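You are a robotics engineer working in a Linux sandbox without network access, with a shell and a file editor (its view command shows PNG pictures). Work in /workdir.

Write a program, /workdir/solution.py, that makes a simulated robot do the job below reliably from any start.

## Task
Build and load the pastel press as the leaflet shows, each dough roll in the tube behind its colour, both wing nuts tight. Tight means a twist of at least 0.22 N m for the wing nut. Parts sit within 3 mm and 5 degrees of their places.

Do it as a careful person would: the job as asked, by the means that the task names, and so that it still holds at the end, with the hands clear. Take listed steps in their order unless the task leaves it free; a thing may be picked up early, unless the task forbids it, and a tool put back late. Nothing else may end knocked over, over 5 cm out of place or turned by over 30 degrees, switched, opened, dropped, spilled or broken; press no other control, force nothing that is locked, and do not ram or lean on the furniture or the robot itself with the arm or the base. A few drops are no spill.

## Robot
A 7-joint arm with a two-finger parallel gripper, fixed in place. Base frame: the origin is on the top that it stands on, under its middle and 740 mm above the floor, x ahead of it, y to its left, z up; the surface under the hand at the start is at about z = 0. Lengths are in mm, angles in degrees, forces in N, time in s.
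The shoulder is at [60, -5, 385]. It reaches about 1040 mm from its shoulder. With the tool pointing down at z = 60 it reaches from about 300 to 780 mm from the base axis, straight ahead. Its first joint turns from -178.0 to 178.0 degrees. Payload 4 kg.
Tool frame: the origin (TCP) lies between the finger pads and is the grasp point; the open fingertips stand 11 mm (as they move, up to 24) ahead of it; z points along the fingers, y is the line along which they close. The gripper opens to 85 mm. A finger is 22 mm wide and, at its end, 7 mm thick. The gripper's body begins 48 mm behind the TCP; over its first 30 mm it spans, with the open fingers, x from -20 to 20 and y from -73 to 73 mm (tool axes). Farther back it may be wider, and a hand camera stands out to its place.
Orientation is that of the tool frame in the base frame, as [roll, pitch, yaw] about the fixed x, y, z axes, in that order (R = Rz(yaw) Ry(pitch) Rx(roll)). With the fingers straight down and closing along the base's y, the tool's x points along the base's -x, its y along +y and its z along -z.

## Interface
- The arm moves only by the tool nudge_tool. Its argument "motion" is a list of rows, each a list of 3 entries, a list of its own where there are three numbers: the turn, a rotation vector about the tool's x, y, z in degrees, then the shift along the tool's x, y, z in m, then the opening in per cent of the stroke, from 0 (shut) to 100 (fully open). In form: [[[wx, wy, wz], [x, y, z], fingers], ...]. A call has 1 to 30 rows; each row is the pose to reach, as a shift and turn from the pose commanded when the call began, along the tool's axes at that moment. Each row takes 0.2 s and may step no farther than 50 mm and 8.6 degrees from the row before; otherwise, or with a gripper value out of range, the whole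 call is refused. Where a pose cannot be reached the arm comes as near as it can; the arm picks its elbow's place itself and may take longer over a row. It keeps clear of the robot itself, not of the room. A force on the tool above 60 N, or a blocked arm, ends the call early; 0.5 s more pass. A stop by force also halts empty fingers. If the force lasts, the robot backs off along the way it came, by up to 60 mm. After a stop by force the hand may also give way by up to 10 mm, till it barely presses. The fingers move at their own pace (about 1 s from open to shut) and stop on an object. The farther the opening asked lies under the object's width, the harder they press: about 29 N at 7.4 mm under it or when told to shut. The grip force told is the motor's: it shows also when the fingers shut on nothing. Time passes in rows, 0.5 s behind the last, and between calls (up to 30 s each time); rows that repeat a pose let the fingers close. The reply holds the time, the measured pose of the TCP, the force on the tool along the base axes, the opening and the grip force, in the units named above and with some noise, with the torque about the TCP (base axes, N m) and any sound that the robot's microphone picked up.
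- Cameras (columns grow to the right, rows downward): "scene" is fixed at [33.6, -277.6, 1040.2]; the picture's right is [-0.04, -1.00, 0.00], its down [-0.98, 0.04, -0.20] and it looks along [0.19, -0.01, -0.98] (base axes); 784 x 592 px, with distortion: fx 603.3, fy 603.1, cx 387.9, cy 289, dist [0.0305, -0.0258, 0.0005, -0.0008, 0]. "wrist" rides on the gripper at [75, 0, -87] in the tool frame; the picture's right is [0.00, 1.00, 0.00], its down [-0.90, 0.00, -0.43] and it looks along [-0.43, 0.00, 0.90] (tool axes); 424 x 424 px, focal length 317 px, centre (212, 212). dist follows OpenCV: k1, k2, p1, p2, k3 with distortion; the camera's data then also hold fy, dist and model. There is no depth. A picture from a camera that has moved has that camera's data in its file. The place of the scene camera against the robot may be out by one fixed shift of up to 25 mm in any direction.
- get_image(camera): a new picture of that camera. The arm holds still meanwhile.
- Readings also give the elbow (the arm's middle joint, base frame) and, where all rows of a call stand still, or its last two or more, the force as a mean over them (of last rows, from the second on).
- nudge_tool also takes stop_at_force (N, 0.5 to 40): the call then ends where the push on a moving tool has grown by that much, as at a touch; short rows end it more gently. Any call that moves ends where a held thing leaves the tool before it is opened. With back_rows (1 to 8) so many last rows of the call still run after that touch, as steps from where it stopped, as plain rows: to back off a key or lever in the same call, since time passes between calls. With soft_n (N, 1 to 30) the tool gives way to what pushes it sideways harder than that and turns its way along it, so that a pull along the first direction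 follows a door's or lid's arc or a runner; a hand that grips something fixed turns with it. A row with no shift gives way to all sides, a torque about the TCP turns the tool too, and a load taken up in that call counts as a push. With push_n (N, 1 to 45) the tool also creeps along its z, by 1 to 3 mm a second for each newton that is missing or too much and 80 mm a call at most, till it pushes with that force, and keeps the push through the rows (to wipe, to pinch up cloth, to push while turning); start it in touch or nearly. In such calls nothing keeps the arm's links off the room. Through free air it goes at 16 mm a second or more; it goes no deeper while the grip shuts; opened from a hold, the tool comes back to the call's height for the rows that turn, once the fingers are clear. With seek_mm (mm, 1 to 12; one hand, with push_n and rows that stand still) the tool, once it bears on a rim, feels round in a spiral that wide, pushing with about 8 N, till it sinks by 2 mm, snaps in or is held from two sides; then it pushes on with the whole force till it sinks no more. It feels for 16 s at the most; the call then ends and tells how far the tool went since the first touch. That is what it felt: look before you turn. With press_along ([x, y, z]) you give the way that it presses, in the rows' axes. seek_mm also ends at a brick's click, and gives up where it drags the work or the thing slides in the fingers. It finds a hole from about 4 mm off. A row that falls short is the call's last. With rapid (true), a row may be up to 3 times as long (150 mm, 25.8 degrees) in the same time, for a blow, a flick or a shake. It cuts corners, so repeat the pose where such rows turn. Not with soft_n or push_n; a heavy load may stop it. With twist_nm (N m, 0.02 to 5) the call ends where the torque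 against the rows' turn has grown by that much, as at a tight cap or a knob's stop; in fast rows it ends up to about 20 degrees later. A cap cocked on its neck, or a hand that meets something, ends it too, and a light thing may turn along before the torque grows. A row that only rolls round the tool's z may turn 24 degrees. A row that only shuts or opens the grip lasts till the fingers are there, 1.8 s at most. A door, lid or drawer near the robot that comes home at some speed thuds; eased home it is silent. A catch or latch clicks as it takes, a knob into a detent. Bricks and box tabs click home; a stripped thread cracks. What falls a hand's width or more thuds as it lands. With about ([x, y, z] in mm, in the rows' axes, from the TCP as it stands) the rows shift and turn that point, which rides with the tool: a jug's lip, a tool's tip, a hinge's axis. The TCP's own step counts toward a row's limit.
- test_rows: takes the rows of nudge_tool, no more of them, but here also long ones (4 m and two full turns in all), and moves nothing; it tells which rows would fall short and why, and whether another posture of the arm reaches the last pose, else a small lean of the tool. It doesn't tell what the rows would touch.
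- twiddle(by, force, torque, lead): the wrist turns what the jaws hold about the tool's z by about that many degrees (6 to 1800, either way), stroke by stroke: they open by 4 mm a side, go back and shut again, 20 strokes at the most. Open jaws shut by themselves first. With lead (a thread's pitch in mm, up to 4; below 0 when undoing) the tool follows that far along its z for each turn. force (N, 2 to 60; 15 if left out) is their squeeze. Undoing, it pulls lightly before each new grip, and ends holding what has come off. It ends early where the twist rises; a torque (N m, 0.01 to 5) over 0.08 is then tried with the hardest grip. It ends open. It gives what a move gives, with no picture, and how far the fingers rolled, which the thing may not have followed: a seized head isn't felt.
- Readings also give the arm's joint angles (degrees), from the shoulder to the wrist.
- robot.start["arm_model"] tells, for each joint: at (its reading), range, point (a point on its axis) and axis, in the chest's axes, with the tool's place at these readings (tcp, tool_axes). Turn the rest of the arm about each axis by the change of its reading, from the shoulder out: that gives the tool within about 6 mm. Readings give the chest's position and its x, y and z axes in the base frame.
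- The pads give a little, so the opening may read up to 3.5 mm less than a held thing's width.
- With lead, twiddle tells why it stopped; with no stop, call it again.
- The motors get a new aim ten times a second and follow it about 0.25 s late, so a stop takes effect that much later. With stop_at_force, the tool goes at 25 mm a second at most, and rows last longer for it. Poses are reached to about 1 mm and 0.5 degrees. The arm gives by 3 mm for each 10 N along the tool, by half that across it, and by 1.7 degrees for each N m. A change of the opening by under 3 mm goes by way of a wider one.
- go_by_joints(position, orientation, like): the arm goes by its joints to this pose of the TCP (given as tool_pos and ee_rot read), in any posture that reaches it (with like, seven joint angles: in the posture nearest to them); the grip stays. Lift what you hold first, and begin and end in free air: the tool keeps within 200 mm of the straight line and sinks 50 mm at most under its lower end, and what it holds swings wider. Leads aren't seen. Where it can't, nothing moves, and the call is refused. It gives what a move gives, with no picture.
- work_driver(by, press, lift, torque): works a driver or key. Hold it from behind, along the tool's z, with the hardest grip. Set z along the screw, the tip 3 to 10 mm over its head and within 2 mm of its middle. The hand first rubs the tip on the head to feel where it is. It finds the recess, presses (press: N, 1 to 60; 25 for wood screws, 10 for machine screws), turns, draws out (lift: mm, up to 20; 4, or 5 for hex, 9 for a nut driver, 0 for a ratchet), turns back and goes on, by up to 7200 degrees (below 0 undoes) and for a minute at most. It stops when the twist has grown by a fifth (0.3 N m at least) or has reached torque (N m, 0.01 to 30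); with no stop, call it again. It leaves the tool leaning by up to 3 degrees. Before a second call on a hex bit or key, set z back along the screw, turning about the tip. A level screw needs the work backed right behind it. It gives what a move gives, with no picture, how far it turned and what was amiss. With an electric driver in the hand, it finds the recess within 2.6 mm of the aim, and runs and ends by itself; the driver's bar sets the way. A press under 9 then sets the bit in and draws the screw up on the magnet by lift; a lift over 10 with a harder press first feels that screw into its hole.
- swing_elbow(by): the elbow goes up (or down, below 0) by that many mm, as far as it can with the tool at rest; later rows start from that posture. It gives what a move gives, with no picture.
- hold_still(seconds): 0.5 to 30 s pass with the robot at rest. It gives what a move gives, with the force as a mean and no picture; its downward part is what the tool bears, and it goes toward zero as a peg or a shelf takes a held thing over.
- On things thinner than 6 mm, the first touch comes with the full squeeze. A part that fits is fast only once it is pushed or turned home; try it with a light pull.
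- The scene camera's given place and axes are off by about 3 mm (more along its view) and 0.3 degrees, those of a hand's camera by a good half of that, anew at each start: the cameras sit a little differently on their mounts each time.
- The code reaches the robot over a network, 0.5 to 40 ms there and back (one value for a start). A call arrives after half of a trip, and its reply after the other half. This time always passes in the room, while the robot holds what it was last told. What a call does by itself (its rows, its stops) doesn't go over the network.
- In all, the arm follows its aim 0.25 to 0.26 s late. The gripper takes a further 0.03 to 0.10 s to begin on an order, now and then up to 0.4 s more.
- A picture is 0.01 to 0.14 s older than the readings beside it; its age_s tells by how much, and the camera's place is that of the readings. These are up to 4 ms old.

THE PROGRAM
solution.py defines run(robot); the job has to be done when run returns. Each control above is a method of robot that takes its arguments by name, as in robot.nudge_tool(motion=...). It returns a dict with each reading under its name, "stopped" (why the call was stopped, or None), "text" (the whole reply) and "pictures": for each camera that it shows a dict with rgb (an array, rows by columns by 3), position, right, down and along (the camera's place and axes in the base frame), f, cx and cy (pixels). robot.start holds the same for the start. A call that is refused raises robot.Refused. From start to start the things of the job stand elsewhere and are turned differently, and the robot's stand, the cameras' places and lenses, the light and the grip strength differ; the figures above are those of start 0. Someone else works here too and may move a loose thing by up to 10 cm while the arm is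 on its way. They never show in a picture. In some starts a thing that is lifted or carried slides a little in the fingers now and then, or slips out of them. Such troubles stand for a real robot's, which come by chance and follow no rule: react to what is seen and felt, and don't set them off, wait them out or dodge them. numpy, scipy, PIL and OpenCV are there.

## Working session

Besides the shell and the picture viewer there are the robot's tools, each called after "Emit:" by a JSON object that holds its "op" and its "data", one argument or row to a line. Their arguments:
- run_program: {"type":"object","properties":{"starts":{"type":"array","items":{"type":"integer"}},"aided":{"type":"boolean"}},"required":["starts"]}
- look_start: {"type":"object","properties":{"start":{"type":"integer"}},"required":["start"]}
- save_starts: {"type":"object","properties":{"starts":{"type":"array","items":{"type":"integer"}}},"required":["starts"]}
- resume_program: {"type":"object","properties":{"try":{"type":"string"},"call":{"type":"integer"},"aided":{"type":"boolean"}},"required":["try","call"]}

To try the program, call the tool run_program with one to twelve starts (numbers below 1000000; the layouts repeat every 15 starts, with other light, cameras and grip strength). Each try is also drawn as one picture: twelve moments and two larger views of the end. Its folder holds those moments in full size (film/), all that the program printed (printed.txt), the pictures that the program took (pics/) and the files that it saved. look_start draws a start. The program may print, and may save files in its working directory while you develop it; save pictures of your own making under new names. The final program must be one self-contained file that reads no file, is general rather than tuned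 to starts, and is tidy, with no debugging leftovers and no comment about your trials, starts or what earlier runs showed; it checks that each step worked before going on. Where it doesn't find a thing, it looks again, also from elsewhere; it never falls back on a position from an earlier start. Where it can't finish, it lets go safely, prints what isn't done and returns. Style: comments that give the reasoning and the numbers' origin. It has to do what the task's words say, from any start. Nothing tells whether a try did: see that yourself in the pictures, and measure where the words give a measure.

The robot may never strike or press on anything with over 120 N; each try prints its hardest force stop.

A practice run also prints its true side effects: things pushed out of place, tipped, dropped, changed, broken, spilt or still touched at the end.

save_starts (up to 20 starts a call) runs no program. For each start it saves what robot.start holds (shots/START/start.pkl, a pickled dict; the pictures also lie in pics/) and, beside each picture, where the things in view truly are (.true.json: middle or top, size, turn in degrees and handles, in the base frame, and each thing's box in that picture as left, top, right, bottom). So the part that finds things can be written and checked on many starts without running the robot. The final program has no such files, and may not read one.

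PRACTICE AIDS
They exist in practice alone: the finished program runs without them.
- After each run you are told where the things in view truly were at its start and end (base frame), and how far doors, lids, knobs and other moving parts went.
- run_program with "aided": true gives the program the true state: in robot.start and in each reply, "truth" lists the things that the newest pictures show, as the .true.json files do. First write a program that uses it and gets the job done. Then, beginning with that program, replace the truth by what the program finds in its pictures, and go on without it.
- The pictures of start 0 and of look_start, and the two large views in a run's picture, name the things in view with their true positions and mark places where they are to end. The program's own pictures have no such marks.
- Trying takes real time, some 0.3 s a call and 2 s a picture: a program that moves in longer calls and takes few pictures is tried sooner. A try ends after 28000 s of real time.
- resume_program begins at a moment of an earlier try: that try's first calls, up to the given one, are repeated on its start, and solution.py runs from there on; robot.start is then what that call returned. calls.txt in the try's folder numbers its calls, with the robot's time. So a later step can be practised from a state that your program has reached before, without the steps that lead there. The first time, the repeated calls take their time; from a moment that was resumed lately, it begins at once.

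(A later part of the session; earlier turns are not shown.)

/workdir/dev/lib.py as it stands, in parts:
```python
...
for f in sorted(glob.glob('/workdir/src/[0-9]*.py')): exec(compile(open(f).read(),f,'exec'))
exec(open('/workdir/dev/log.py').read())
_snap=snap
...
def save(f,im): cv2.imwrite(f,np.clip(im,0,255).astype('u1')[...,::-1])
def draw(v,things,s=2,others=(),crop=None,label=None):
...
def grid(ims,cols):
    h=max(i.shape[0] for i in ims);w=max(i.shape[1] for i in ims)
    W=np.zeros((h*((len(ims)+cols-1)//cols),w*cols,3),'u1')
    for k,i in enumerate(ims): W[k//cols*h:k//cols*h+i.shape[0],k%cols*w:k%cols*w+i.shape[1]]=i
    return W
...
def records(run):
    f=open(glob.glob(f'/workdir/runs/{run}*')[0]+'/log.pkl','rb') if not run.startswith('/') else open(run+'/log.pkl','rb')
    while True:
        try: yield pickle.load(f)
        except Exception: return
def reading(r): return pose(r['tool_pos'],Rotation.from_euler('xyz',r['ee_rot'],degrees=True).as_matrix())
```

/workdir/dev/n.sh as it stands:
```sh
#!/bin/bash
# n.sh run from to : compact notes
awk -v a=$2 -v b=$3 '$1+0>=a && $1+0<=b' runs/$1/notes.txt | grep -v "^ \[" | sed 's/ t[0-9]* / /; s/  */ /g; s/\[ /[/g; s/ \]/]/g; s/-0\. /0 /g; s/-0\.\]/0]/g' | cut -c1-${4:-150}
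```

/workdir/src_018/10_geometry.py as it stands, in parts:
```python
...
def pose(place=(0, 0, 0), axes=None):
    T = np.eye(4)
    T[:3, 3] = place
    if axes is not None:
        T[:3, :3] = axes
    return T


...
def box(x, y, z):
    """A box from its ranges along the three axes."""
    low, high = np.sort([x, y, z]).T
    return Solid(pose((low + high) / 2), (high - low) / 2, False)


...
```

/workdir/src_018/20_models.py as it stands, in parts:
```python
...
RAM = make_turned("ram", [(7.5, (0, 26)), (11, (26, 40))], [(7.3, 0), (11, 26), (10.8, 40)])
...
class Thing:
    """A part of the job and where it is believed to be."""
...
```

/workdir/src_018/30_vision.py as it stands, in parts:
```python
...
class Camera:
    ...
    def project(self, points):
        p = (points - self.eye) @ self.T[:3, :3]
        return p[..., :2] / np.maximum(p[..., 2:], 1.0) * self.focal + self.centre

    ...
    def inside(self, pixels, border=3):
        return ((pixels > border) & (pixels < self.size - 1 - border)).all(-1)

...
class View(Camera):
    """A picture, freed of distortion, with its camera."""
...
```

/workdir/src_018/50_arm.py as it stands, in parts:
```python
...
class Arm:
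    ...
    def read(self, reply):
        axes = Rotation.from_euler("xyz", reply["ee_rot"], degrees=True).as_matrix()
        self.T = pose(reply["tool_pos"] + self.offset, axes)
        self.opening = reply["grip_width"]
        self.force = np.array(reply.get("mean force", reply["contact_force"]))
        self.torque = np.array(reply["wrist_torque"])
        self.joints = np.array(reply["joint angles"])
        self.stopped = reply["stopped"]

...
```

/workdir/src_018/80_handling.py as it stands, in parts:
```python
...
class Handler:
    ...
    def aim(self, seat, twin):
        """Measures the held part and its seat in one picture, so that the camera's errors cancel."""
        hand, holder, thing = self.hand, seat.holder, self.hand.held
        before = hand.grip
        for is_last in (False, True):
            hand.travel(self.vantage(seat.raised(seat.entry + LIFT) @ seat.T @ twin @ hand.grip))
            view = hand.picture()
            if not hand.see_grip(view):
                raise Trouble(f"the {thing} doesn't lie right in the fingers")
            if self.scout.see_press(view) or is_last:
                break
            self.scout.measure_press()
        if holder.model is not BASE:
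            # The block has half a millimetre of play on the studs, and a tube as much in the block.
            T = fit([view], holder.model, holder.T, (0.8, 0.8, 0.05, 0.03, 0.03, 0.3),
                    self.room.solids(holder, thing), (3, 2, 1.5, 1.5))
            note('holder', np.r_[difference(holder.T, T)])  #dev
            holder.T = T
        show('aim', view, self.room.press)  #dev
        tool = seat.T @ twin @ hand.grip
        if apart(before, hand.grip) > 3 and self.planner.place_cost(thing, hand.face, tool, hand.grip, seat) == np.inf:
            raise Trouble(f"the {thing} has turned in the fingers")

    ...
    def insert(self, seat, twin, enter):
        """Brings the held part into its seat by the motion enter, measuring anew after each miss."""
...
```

```bash
cd /workdir; for s in 45 47 50 51 52 53 55 56 58 59; do echo "== $s $(tail -1 runs/018_start$s/notes.txt)"; grep -E "TROUBLE|blocked|seek|travel short" runs/018_start$s/notes.txt | sed 's/  */ /g' | cut -c1-110; done; grep -n TROUBLE runs/018_start51/notes.txt | head -1
```

```text
== 45 764 t1670 END real 2858 cpu 242 rss 273
113 t329 TROUBLE the block isn't where it was 
191 t506 blocked 20.29 [0.7 0.1 0.5]
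192 t524 seek -1.12 None [-0.05 -0.82 0. 0.54 0.58 0.2 ]
== 47 651 t1370 END real 2402 cpu 181 rss 270
49 t150 TROUBLE the fingers didn't close right on the slab 
== 50 790 t1665 END real 2705 cpu 234 rss 359
225 t509 TROUBLE the yellow roll isn't where it was 
295 t662 TROUBLE the ram isn't where it was 
351 t774 blocked 12.68 [-0.1 0.4 0.8]
352 t792 seek -2.50 None [-1.67 -1.28 0. -0.16 0.15 -0.89]
506 t1126 TROUBLE the wing nut slipped out of the fingers 
== 51 728 t1666 END real 2532 cpu 359 rss 363
79 t228 blocked 9.11 [-3.1 -1.1 -2.1]
80 t240 seek -1.83 stopped in row 3: it sank and bears again, or is held from two sides; the commanded pose is
120 t318 blocked 20.31 [-0.2 -0.5 -0.1]
121 t321 seek -0.69 stopped in row 3: it sank and bears again, or is held from two sides; the commanded pose i
139 t355 blocked 19.20 [-1.1 0.1 -1.2]
140 t374 seek -4.83 None [-0.21 1.94 -0.01 0.17 -0.05 0.8 ]
146 t386 travel short None [ 33.4 69.5 24.8 39.2 -23.9 74.5 -2.3]
298 t688 TROUBLE the ram slipped out of the fingers 
403 t916 TROUBLE the ram isn't where it was 
454 t1027 TROUBLE no ram is to be found 
497 t1120 TROUBLE no ram is to be found 
543 t1229 TROUBLE no ram is to be found 
587 t1330 TROUBLE no ram is to be found 
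635 t1444 TROUBLE no ram is to be found 
684 t1568 TROUBLE no ram is to be found 
728 t1666 TROUBLE no ram is to be found 
== 52 655 t1392 END real 2472 cpu 179 rss 272
32 t121 TROUBLE the slab slipped out of the fingers 
105 t277 blocked 104.12 [-0.8 -0.6 -2. ]
106 t290 seek 24.12 None [ 0.43 -0.89 0. -0.05 -0.25 -0.12]
383 t866 blocked 14.05 [0.6 0. 0.3]
384 t869 seek -1.25 stopped in row 3: it sank and bears again, or is held from two sides; the commanded pose i
== 53 700 t1500 END real 2596 cpu 184 rss 298
30 t106 TROUBLE the slab slipped out of the fingers 
89 t238 blocked 25.18 [-0.4 0.2 -1.6]
90 t258 seek -0.21 None [-1.14 2.3 0.01 -0.1 -0.77 -0.54]
112 t301 blocked 20.44 [ 0.6 -0.2 1.2]
113 t320 seek -0.62 None [ 0.73 1.99 -0. 0.81 0.32 0.71]
119 t332 travel short None [-60.1 33.3 1.5 125.1 -1.8 21.6 3.1]
142 t377 travel short None [-65.6 31.1 4.5 131.2 -7.2 17.7 -13.9]
179 t446 blocked 21.46 [-0.6 0.4 0. ]
180 t463 seek 20.29 None [ 2.26 1.56 -0. 0.21 0.33 -1.62]
186 t473 blocked 22.15 [0.2 0.5 0.7]
187 t490 seek 19.88 None [-1.81 1.09 0.21 -0.12 0.04 -1.57]
199 t513 TROUBLE the tube has turned in the fingers 
219 t553 travel short None [ 0.7 23.8 0.3 108.7 32.7 52.7 -111.8]
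== 55 642 t1332 END real 2436 cpu 187 rss 275
50 t164 TROUBLE the block isn't where it was 
== 56 726 t1454 END real 2583 cpu 185 rss 275
71 t193 TROUBLE the block isn't where it was 
211 t473 blocked 20.45 [ 0. 0.1 -1.3]
212 t483 seek -0.32 stopped in row 3: it sank and bears again, or is held from two sides; the commanded pose i
== 58 620 t1304 END real 2467 cpu 155 rss 244
83 t214 blocked 105.76 [-0.2 0.4 -0.3]
84 t227 seek 25.22 None [-0.96 0.38 0.13 -0.3 -5.65 -0.57]
154 t375 blocked 22.04 [-0.4 0.5 0.3]
155 t381 seek -0.55 stopped in row 3: it sank and bears again, or is held from two sides; the commanded pose i
310 t694 blocked 16.55 [-0.1 0.2 -0.2]
311 t712 seek -0.77 None [ 1.32 -2.4 -0.01 -0.3 -0.33 0.45]
325 t740 travel short None [-24.6 34. 47.5 124.6 -27. 38. -90.2]
== 59 703 t1455 END real 2540 cpu 189 rss 273
137 t344 blocked 19.44 [0.3 0.8 0. ]
138 t362 seek -0.99 None [-3.97 -2.16 -0. -0.34 -0.11 -0.95]
162 t410 blocked 20.41 [-0.9 1.2 0.5]
163 t413 seek -0.29 stopped in row 3: it sank and bears again, or is held from two sides; the commanded pose i
431 t951 TROUBLE the fingers didn't close right on the wing nut 
195:298 t688 TROUBLE the ram slipped out of the fingers 
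```

View /workdir/runs/018_start51/film.png

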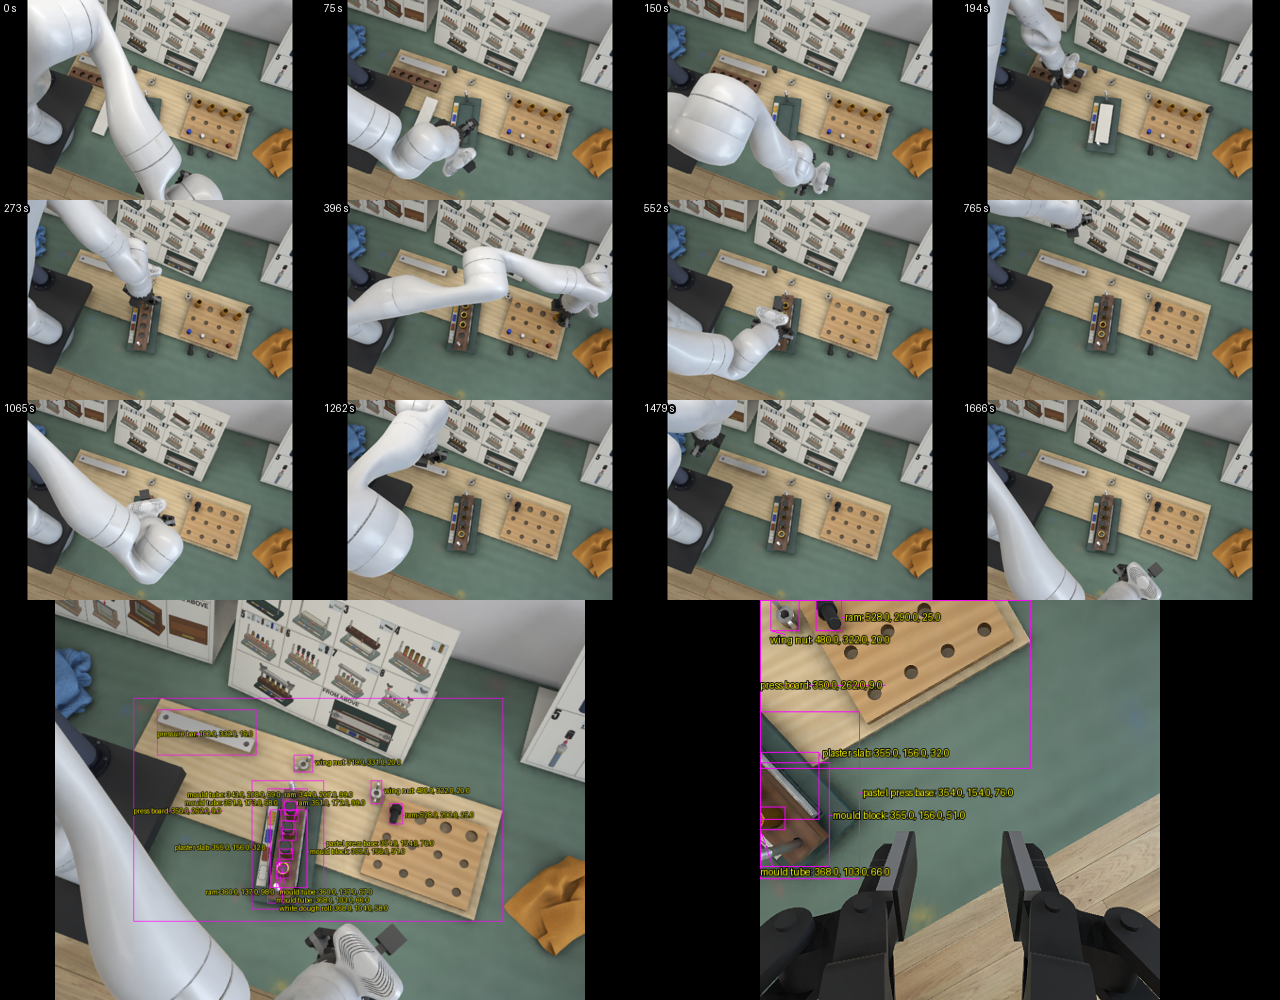

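```bash
cd /workdir && dev/n.sh 018_start51 285 460 130 | grep -vE "press|holder|closed|lifted|gripped" | head -60; python3 - <<'P'
import sys; sys.path.insert(0,'dev')
from lib import *
ims=[]
for n,name,kw,r in records('/workdir/runs/018_start51'):
    if n>298 and n<470 and name=='get_image':
        v=View(r['pictures']['wrist'])
        for t in r['truth']:
            if 'ram' in t['name'] and abs(t['centre'][0]-528)<10:
                if not ims: print(t)
                if v.inside(v.project(np.array(t['centre'])),25): ims.append(draw(v,[Thing(RAM,pose(np.array(t['centre'])-(0,0,20)))],3,others=[box((-999,999),(-999,999),(70,80))],crop=70,label=str(n)))
save('v/a.png',grid(ims[:18],6))
P
```

```text
288 check ram 0.62 [0.28 0.44 -0.02 0 0. 0.04] T[0 -0.9 -0.3] t2
288 -- ram 22.54 True [[0.17 0. -0.98]
291 hover ram 0.75 [0.14 0 -0.09 0. 0.01 0.] T[0.1 -1.1 0.2] t0
298 TROUBLE the ram slipped out of the fingers 
298 straighten [63.3 37.7 50.8 103.6 -29.4 53.3 -67.]
304 check ram 0.00 [0.11 -0.39 -3.47 -0.15 1.05 -0.02] T[-9.2 34. 4.2] t2
308 check ram 0.10 [0.15 0.68 -3.99 0.17 -0.42 0.01] T[-16.6 68. 5.5] t2
317 straighten [12. 34.4 -82.4 128.5 21.5 34.3 44.6]
326 straighten [59.1 13.5 51.7 133.6 -42.4 32.5 54.9]
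342 straighten [71.4 32.2 -44.9 105.7 -2.6 41.4 72.4]
347 straighten [-76.4 46.9 100.2 142.8 -19.3 36.3 -48.4]
350 straighten [9.7 10.4 -59.5 136.1 19. 64.6 -172.7]
354 found ram 0.38 [526.63 272.16 25.62] yaw 83.90 tilt [6.03 56.46]
354 missing [] []
354 -- ram 64.58 False [[0.62 0. -0.79]
357 hover ram 0.69 [0.1 0.06 -0.33 -0.1 -0.01 0.01] T[0.1 -1.7 -0.1] t82
366 in hand 0.83 0.83 [0.01 0 -0.09 0 -0.02 0] T[0.4 -0.7 0.8] t0
368 set down [-0.05 0.2 0.52 -0.05 0.08 0.19] [0.5 0.1 -0.2]
370 -- ram 14.66 True [[0. 0. -1.]
371 straighten [-53.7 63.7 -38. 136.8 4.3 -29.4 66.1]
375 hover ram 0.77 [-0.82 -0.32 -0.44 0. -0.01 0] T[0.8 -0.6 0.4] t0
381 straighten [25.6 53.3 39.1 107.1 -52.6 39.5 60.9]
385 in hand 0.64 0.64 [-0.01 0.01 0.18 -0.15 -0.04 0] T[0.3 -0.8 0.2] t2
390 down -1.09 False [-0.3 -0.5 0.1] [0.07 -0.55]
394 check ram 0.73 [-0.22 0.79 -0.04 0. 0. 0] T[-0.7 -0.9 -0.2] t1
394 -- ram 65.52 False [[0.79 0. -0.62]
397 hover ram 0.30 [0.5 -0.89 2.52 -4.64 0 0.63] T[-0.3 -4.4 -3.1] t112
399 confirm ram 0.45 T[0.4 -1.8 -3.1] t112
399 straighten [-6.6 52.4 -38. 96.4 9.5 30.3 65.3]
403 confirm ram 0.30 T[1.5 -1.5 -2.9] t112
403 TROUBLE the ram isn't where it was 
404 straighten [54.8 34.5 17.9 109.8 -4.8 21. 86.7]
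410 check ram 0.09 [-0.32 0.14 -3.56 0.66 1.81 -0.02] T[-7.3 33.5 4.2] t1
440 straighten [-0.4 16.8 -46.1 127.2 -21.7 36.7 93.]
447 straighten [-79.6 48.8 107.4 134.4 -24.7 60. -65.8]
450 straighten [-30. 14. -59.2 133.5 26.5 65.7 -167.6]
454 missing ['ram'] []
454 TROUBLE no ram is to be found 
458 check ram 0.10 [0.5 0.38 -3.97 0.09 0.64 -0.01] T[-7.8 33.4 4.2] t1
{'name': 'ram', 'centre': [529.0, 290.0, 25.0], 'size': [22.0, 22.0, 40.0], 'yaw': 142.0, 'tilt': 112, 'foot_top_z': [4.0, 46.0]}
{'name': 'ram', 'centre': [529.0, 290.0, 25.0], 'size': [22.0, 22.0, 40.0], 'yaw': 142.0, 'tilt': 112, 'foot_top_z': [4.0, 46.0]}
```

View /workdir/v/a.png

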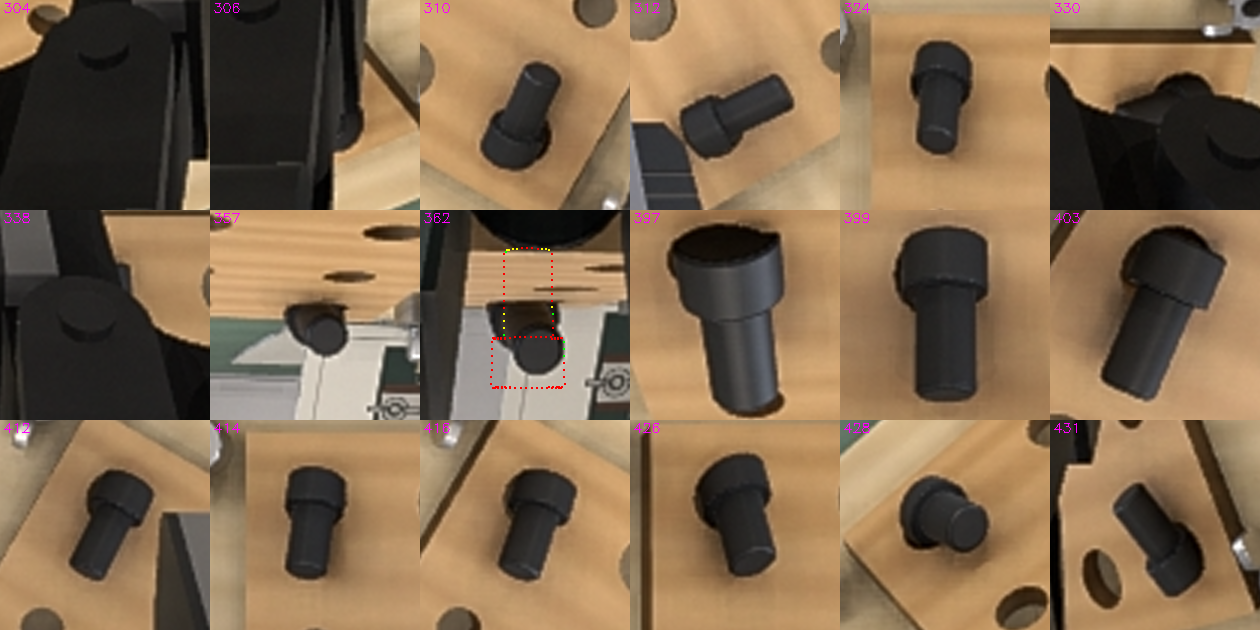

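```bash
cd /workdir && cat > dev/sl.py <<'P'
import sys; sys.path.insert(0,'/workdir/dev')
from lib import *
import re,os
for d in sorted(glob.glob('runs/'+sys.argv[1])):
    if not os.path.exists(d+'/notes.txt'): continue
    ev=[(int(l.split()[0]),l.strip()) for l in open(d+'/notes.txt') if 'slipped' in l or 'turned in' in l or "lie right" in l]
    if not ev: continue
    recs=[(n,name,{k:v for k,v in r.items() if k in('tool_pos','text','truth','stopped','t','grip_width')}) for n,name,kw,r in records('/workdir/'+d)]
    for n,l in ev:
        r=[x for x in recs if x[0]==n][0][2]; what=re.search('the (.*?) (slipped|has|doesn)',l).group(1).split()[-1]
        before={tuple(t['centre']) for x in recs if x[0]<n for t in x[2].get('truth',[]) if what in t['name']}
        after={(tuple(t['centre']),t['tilt']) for x in recs if n<x[0]<n+60 for t in x[2].get('truth',[]) if what in t['name'] and not any(np.linalg.norm(np.subtract(t['centre'],b))<2.5 for b in before)}
        print(d[5:],l[:60],np.round(r['tool_pos']),(r['stopped'] or '')[:50],sorted(after,key=lambda a:a[0][2])[:2],flush=True)
P
python3 dev/sl.py '01[3-8]_*'
```

```text
015_start1 293 t644 TROUBLE the block doesn't lie right in the fingers [283.  86.  82.]  [((206.0, 334.0, 11.0), 0), ((207.0, 334.0, 17.0), 0)]
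015_start10 431 t912 TROUBLE the wing nut slipped out of the fingers [362. 218. 215.] stopped in row 4: the held thing left the tool; th []
015_start10 523 t1099 TROUBLE the wing nut slipped out of the fingers [370.  32. 211.] stopped in row 4: the held thing left the tool; th []
015_start2 138 t330 TROUBLE the tube slipped out of the fingers [ 634. -217.  236.] stopped in row 12: the held thing left the tool; t [((695.0, -272.0, 63.0), 0), ((415.0, -106.0, 70.0), 0)]
015_start2 245 t537 TROUBLE the white roll doesn't lie right in the fin [ 539. -280.  103.]  [((576.0, -317.0, 55.0), 2), ((540.0, -279.0, 55.0), 1)]
015_start3 178 t399 TROUBLE the white roll doesn't lie right in the fin [580. 184. 104.]  [((463.0, 66.0, 53.0), 0), ((631.0, 183.0, 54.0), 0)]
015_start3 233 t508 TROUBLE the white roll doesn't lie right in the fin [578. 184. 104.]  [((531.0, 44.0, 53.0), 0), ((580.0, 183.0, 55.0), 2)]
015_start4 406 t859 TROUBLE the wing nut slipped out of the fingers [ 271. -274.  217.] stopped in row 4: the held thing left the tool; th [((273.0, -268.0, 156.0), 1)]
015_start5 224 t496 TROUBLE the white roll doesn't lie right in the fin [ 540. -278.  104.]  [((613.0, -353.0, 54.0), 1), ((349.0, -209.0, 58.0), 2)]
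015_start5 281 t608 TROUBLE the white roll doesn't lie right in the fin [ 540. -277.  103.]  [((540.0, -280.0, 55.0), 0), ((576.0, -315.0, 55.0), 0)]
015_start5 550 t1160 TROUBLE the wing nut slipped out of the fingers [ 239. -184.  203.] stopped in row 4: the held thing left the tool; th []
015_start5 655 t1359 TROUBLE the wing nut slipped out of the fingers [ 418. -227.  220.] stopped in row 4: the held thing left the tool; th []
015_start7 202 t466 TROUBLE the white roll doesn't lie right in the fin [579. 183. 103.]  [((579.0, 184.0, 55.0), 1), ((402.0, 219.0, 61.0), 0)]Traceback (most recent call last):
  File "/workdir/dev/sl.py", line 13, in <module>
    print(d[5:],l[:60],np.round(r['tool_pos']),(r['stopped'] or '')[:50],sorted(after,key=lambda a:a[0][2])[:2],flush=True)
                                ~^^^^^^^^^^^^
KeyError: 'tool_pos'
```

```bash
cd /workdir && for s in 58 47; do grep -E "stroke|fine|pulled" runs/018_start$s/notes.txt | tail -42 | sed 's/ t[0-9]* / /; s/  */ /g; s/\[ /[/g' | cut -c1-95 | tail -34; echo; done
```

```text
563 fine 3.00 0.32 29.60 [-0.43 -0.07 0.02] -22.72 None
564 fine 0.90 0.33 29.60 [-0.05 0.25 0.19] -23.62 None
565 fine 1.10 0.31 29.80 [-0.39 -0.1 0.19] -24.72 None
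566 fine 1.40 0.38 30.40 [-0.5 0.33 0.22] -26.12 None
567 fine 0.90 0.31 30.40 [-1.03 -0.12 0.09] -27.02 None
568 fine 1.60 0.38 30.40 [-0.63 0.18 -0.12] -28.62 None
569 fine 0.80 0.39 30.40 [2.74 0.51 -0.29] -29.42 None
580 fine 0.00 0.03 28.00 [-0.15 0.13 0.13] -21.89 None
581 fine 24.40 -0.01 28.00 [0.6 -0.3 -0.3] -46.30 stopped in row 10: the torque grew by th
582 fine 4.00 0.17 29.90 [-0.85 -2.65 0.13] -50.29 None
583 fine 3.70 0.21 30.10 [0.14 -0.24 0.27] -54.00 None
584 fine 3.40 0.19 30.10 [0.02 -0.59 0.07] -57.39 None
585 fine 3.80 0.26 30.10 [0.07 -0.15 0.08] -61.19 None
586 fine 2.30 0.25 30.10 [-2.26 0.04 0.25] -63.50 None
587 fine 2.70 0.31 30.20 [-1.69 0.18 0.18] -66.19 None
588 fine 1.50 0.30 30.20 [-0.99 -1.51 0.16] -67.70 None
589 fine 1.40 0.27 30.20 [-1.43 -2.64 0.15] -69.10 None
590 fine 2.40 0.28 30.20 [-1.54 -2.78 -0.05] -71.50 None
591 fine 1.81 0.31 30.20 [-1.27 -0.71 -0.29] -73.30 None
592 fine 1.40 0.33 30.20 [-1.31 -2.64 0. ] -74.70 None
593 fine 1.00 0.30 30.20 [-1.39 -2.56 0.11] -75.70 None
594 fine 1.50 0.30 30.80 [-3.3 -2.5 0.61] -77.20 None
595 fine 1.70 0.34 30.80 [-2.62 -1.09 1.09] -78.90 None
596 fine 1.10 0.33 30.80 [-1.67 -0.23 0.39] -80.00 None
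597 fine 0.90 0.34 30.80 [-2.59 0.1 0.63] -80.89 None
598 fine 0.90 0.33 30.80 [-2.27 0.17 0.59] -81.80 None
599 fine 1.00 0.38 30.80 [-3.6 -1.88 0. ] -82.79 None
600 fine 1.00 0.35 30.80 [-1.23 -0.69 0.11] -83.80 None
601 fine 0.90 0.35 30.80 [-0.67 -0.44 0.32] -84.70 None
602 fine 1.20 0.36 31.50 [-1.16 -0.42 -0.03] -85.90 None
603 fine 0.90 0.40 31.50 [-0.63 -0.19 -0.1 ] -86.80 None
614 fine 0.00 -0.01 28.50 [0.02 -0.12 0.02] -29.42 None
615 fine 22.20 0.08 29.20 [1.1 1.5 -0.2] -51.62 stopped in row 9: the torque grew by the
616 fine 3.30 0.42 30.00 [-1.67 -1.98 0.25] -54.91 None

582 fine 1.20 0.12 29.00 [-0.1 -0.07 -0.17] -19.90 None
595 fine 0.00 0.01 27.50 [-0.11 -0.05 0.14] 14.30 None
596 fine 26.50 0.00 27.50 [1. 0.7 -0.4] -12.20 stopped in row 11: the torque grew by th
597 fine 4.00 0.16 28.90 [0.12 -0.7 -2.28] -16.20 None
598 fine 4.00 0.21 28.90 [-0.06 -0.11 -0.18] -20.20 None
599 fine 3.20 0.31 29.20 [-0.37 -0.16 0.71] -23.40 None
600 fine 1.40 0.21 29.20 [-0.07 -0.77 0.35] -24.80 None
601 fine 3.20 0.31 29.70 [-0.03 -0.29 0.3 ] -28.00 None
602 fine 1.50 0.31 29.70 [-0.03 -0.36 0.26] -29.50 None
603 fine 1.20 0.33 29.70 [0.49 -0.53 0. ] -30.70 None
604 fine 1.10 0.35 29.70 [0.02 -0.49 0.25] -31.80 None
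605 fine 0.90 0.34 29.70 [0.03 -0.93 0.12] -32.70 None
606 fine 1.10 0.45 29.70 [0. -0.7 0.46] -33.80 None
617 fine 0.00 0.00 28.20 [-0.08 -0.2 -0.07] -19.90 None
618 fine 24.40 -0.01 28.20 [0.3 0.1 0.9] -44.30 stopped in row 10: the torque grew by th
619 fine 4.10 0.16 29.30 [-0.34 -0.75 -0.05] -48.40 None
620 fine 3.80 0.21 29.30 [-0.02 -0.09 0.38] -52.20 None
621 fine 3.60 0.22 29.30 [-0.1 -0.57 0.02] -55.80 None
622 fine 2.70 0.26 29.50 [-0.28 0.06 -0.12] -58.50 None
623 fine 2.50 0.24 29.50 [0.25 -0.29 0.12] -61.00 None
624 fine 2.70 0.22 29.50 [0.07 -0.62 -0.21] -63.70 None
625 fine 3.60 0.30 29.50 [0.68 -0.23 0.36] -67.30 None
626 fine 1.20 0.26 29.50 [-0.88 -1.25 0.63] -68.50 None
627 fine 2.40 0.30 29.50 [-0.33 -1.05 0.57] -70.90 None
628 fine 1.90 0.27 29.50 [0.47 -0.72 -0.21] -72.80 None
629 fine 1.90 0.31 29.50 [0.65 -0.09 0.03] -74.70 None
630 fine 1.50 0.32 29.50 [-0.11 -0.53 -0.07] -76.20 None
631 fine 1.00 0.36 29.50 [0.17 -0.46 -0.24] -77.20 None
632 fine 1.00 0.33 30.20 [-0.1 -0.12 0.28] -78.20 None
633 fine 1.10 0.38 30.20 [0.19 -0.43 -0.17] -79.30 None
634 fine 0.90 0.40 30.20 [0.01 -0.23 -0.26] -80.20 None
645 fine 0.00 0.00 28.20 [-0.03 -0.21 0.02] -33.80 None
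646 fine 23.70 0.07 28.90 [-0.3 -2.1 -0.1] -57.50 stopped in row 10: the torque grew by th
647 fine 3.10 0.53 30.40 [0.18 -1. 0.33] -60.60 None
```

```bash
cd /workdir && sed -i "s/r=\[x for x in recs if x\[0\]==n\]\[0\]\[2\]/r=[x for x in recs if x[0]<=n and 'tool_pos' in x[2]][-1][2]/; s/ or 'turned in' in l or \"lie right\" in l/ or 'turned in' in l/" dev/sl.py && python3 dev/sl.py '01[68]_*' | cut -c1-230; grep -h "in hand" runs/01[568]*/notes.txt | awk '$5!=$6' | sed 's/  */ /g' | cut -c1-90 | head -30
```

```text
016_start30 838 t1681 TROUBLE the bar slipped out of the fingers [333.  17. 252.] the held thing left the tool; the commanded pose i [((329.0, -4.0, 16.0), 0), ((330.0, -3.0, 45.0), 0)]
016_start42 106 t313 TROUBLE the block slipped out of the fingers [ 91. 218. 245.] the held thing left the tool; the commanded pose i [((581.0, 22.0, 11.0), 0), ((581.0, 21.0, 11.0), 1)]
016_start44 487 t997 TROUBLE the ram slipped out of the fingers [448. -94. 231.] stopped in row 21: the held thing left the tool; t [((514.0, -199.0, 38.0), 0)]
016_start44 651 t1293 TROUBLE the wing nut slipped out of the fingers [528. -94.  70.] stopped in row 8: the held thing left the tool; th []
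016_start44 802 t1583 TROUBLE the wing nut slipped out of the fingers [526. -96. 207.] stopped in row 9: the held thing left the tool; th []
018_start50 506 t1126 TROUBLE the wing nut slipped out of the fingers [444.  20. 211.] stopped in row 8: the held thing left the tool; th [((429.0, 15.0, 20.0), 0), ((430.0, 15.0, 20.0), 0)]
018_start51 298 t688 TROUBLE the ram slipped out of the fingers [456. 201. 227.] stopped in row 23: the held thing left the tool; t [((529.0, 290.0, 25.0), 112)]
018_start52 32 t121 TROUBLE the slab slipped out of the fingers [356.  58.  54.] stopped in row 8: the held thing left the tool; th [((315.0, 72.0, 8.0), 0), ((350.0, 217.0, 34.0), 0)]
018_start53 30 t106 TROUBLE the slab slipped out of the fingers [ 699. -182.   64.] stopped in row 8: the held thing left the tool; th [((522.0, -92.0, 30.0), 2), ((521.0, -92.0, 31.0), 3)]
018_start53 199 t513 TROUBLE the tube has turned in the fingers [ 534. -144.  150.]  [((431.0, -262.0, 36.0), 0), ((432.0, -263.0, 36.0), 2)]
76 t195 in hand 0.77 0.81 c0.95 [-0.74 -0.49 8.33 0.13 -0.55 -0.05] T[-0.2 0.3 1.9] t2
141 t348 in hand 0.27 0.65 c0.80 [-0.35 0.14 14.28 -0.35 -0. 0. ] T[ 1.5 -0.3 3.1] t2
32 t111 in hand 0.71 0.81 c0.97 [ 0.73 0.47 0.49 5.91 -11.49 1.88] T[-0.7 -0.4 0.4] t13
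192 t467 in hand 0.54 0.56 c0.67 [-0.07 0.06 1.61 -0.13 0.01 -0. ] T[-0.2 -0.5 1.8] t2
86 t262 in hand 0.73 0.83 [ 2.26 0.55 0.1 -0.66 -9.83 1.03] T[ 0.6 1.2 -10.9] t12
152 t407 in hand 0.15 0.80 [ 3.6 -0.07 7.66 0.06 3.75 -0.18] T[ 0.3 0.5 -10.4] t4
797 t1600 in hand 0.48 0.52 [-0.16 0.32 3.54 -0.23 -0. -0. ] T[ 0.9 -0.2 -2.1] t1
142 t390 in hand 0.79 0.86 [-1.34 0.8 1.27 3.9 -3.2 5.05] T[-0.3 1. -6.5] t8
278 t682 in hand 0.56 0.78 [-0.01 -0.03 -1.45 0.07 6.47 0.01] T[-0.4 1.9 1.3] t10
937 t1724 in hand 0.57 0.58 [-0.73 -0.03 1.07 0.03 -0.01 0.01] T[-0.4 -0.9 0.5] t1
444 t1000 in hand 0.76 0.77 [-0.92 -0.03 1.37 0. -0.01 -0. ] T[ 0.7 0.4 -0.2] t1
463 t1038 in hand 0.40 0.41 [-0.22 -0.24 2.2 0.29 -0.03 0. ] T[ 0.9 -0.3 -0.5] t2
136 t349 in hand 0.25 0.67 [-0.53 0.04 12.85 -0.33 -0.08 -0. ] T[ 1.3 -0.8 -12. ] t2
153 t393 in hand 0.53 0.62 [-0.01 0.03 2.86 -0.02 -0.04 0. ] T[-0.1 -0.2 -3. ] t1
173 t432 in hand 0.26 0.62 [-0.07 0.08 13.11 0.12 -0.08 0. ] T[ -0.6 0.3 -14.8] t0
183 t466 in hand 0.54 0.64 [-0.02 0.01 -1.07 0.07 7.2 0.01] T[ 0.9 -1.5 0.4] t10
199 t513 in hand 0.58 0.63 [-0.27 0.02 -0.87 -0.02 11.46 0.03] T[ 1.2 -1.5 -0.4] t13
372 t789 in hand 0.62 0.64 [-0.74 0.11 1.15 -0.01 -0.04 -0. ] T[ 0.5 0.6 -0.7] t1
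```

```bash
cd /workdir && dev/n.sh 018_start47 20 49 120 | grep -v found; echo; dev/n.sh 018_start59 418 490 120 | grep -vE "straighten|found"; grep -E "^(4[0-9]) " runs/018_start47/log.txt | cut -c1-60,200-420 | head -0
```

```text
20 mount [-0.07 -0.76 1.91] [-0.17 -0.06 -0.02] base [401.44 -94.87 8.24] yaw -45.01 tilt [-0.06 -0.02]
20 mount [-0.07 -0.78 1.94] [-0.17 -0.05 -0.02] base [401.43 -94.88 8.21] yaw -45.01 tilt [-0.06 -0.02]
20 missing [] []
20 chips ['yellow', 'blue', 'brown', 'white'] [58.89 53.91 46.83 45.] [58.89 53.91 46.83 45.]
20 -- slab 80.01 False [[-0.28 -0.1 -0.96]
23 hover slab 0.89 [0.15 0.61 -0.55 0.01 -0.01 -0.04] T[-1.3 0.7 1.2] t0
27 closed 50.90 [0.08 -0.23 0.13] [-0.16 -0.37 0.15 -0.02 0.08 -0.07]
28 gripped 0.87 0.87 [0.1 0.7 0.16 0.07 0.01 -0.17] T[-0.2 1.7 1.3] t0
29 lifted 50.90 [0.21 0.1 -0.81] [-0.03 -0.03 0.01]
29 straighten [-21. 50.9 -23.8 141.1 60.6 13.8 75.6]
34 in hand 0.89 0.89 [0.34 0.32 0.17 0.71 0.21 0.21] T[0 0.4 1.4] t0
36 set down [0.26 0 1.11 -0.02 0.25 0.22] [-0.1 0.4 0.7]
38 -- slab 27.78 True [[-0.14 0. -0.99]
39 straighten [-40.2 47. 20. 126.3 -106.7 22.9 113.4]
43 hover slab 0.92 [-0.97 -0.09 -0.76 0 0. -0.5] T[-0.5 1. 0.8] t0
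47 closed 41.50 [-0.07 -0.05 0.07] [-0.16 -0.44 0.25 0.41 0 -0.08]
49 TROUBLE the fingers didn't close right on the slab 

421 hover wing nut 0.67 [-0.27 0.15 -0.6 0.01 0 -3.04] T?
421 -- wing nut 49.66 False [[0. 0. -1.]
424 hover wing nut 0.69 [0.2 0.27 0.02 0 0. 0.18] T?
428 closed 5.00 [-0.04 0.12 0.32] [-0.58 -0.52 -0.51 0. 0. -0.19]
429 gripped 0.14 0.14 [-0.55 -0.01 0 0. 0 0.] T?
431 TROUBLE the fingers didn't close right on the wing nut 
452 measure press 0.93 [331.71 -65.4 6.69] yaw 60.46 tilt [-0.81 -0.71] [-0.05 0.09 -0.44 -0.1 -0.03 -0.1]
452 missing [] []
452 -- wing nut 49.10 False [[0. 0. -1.]
455 hover wing nut 0.67 [-0.22 -0.07 -1.02 0. 0. -2.1] T?
459 closed 4.80 [-0.59 0.37 0.06] [0.25 -0.73 -0.34 0.1 0 0.06]
460 gripped 0.28 0.28 [-0.75 0. 0 0 0 0] T?
461 lifted 5.30 [-0.01 -0.04 -0.38] [-0.02 0. 0.04]
463 in hand 0.35 0.35 [0. 0.02 0.65 0 0.01 -0.01] T?
465 set down [0.29 -0.32 0.29 0 0.3 0.18] [-0.3 -0.3 -0.1]
467 -- wing nut 17.74 True [[0. 0. -1.]
470 hover wing nut 0.68 [-1.59 -0.47 -0.24 0 0 -0.76] T?
474 closed 21.90 [0.19 0.14 0.24] [0.22 0.55 0.63 0.2 -0.1 -0.18]
475 gripped 0.63 0.63 [-0.72 0.22 0. 0.09 0 -0.04] T?
476 lifted 21.90 [0.21 0.14 -0.26] [-0.04 0. -0.02]
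478 in hand 0.65 0.65 [-0.01 -0.07 -0.23 0.08 0.02 -0.16] T?
478 press 0.84 [0.15 -0.11 0.] T[0.3 0.3 0.8] t1
484 on stud 0.92 [0. 2.2 0.2] [-99.5 110.8]
485 threading -67.29 0.19 [1.05 2.8 3.14] [0.01 0.08 0.06] [-82.3 -8.7] None
486 threading 60.91 -0.09 [2.31 0.13 4.11] [-0.02 0.12 0.03] [-53.3 -116.4] None
487 threading 188.90 -0.68 [-0.03 3.78 2.61] [0.04 0.07 0.07] [10.7 -176.8] None
489 pulled True -0.68
```

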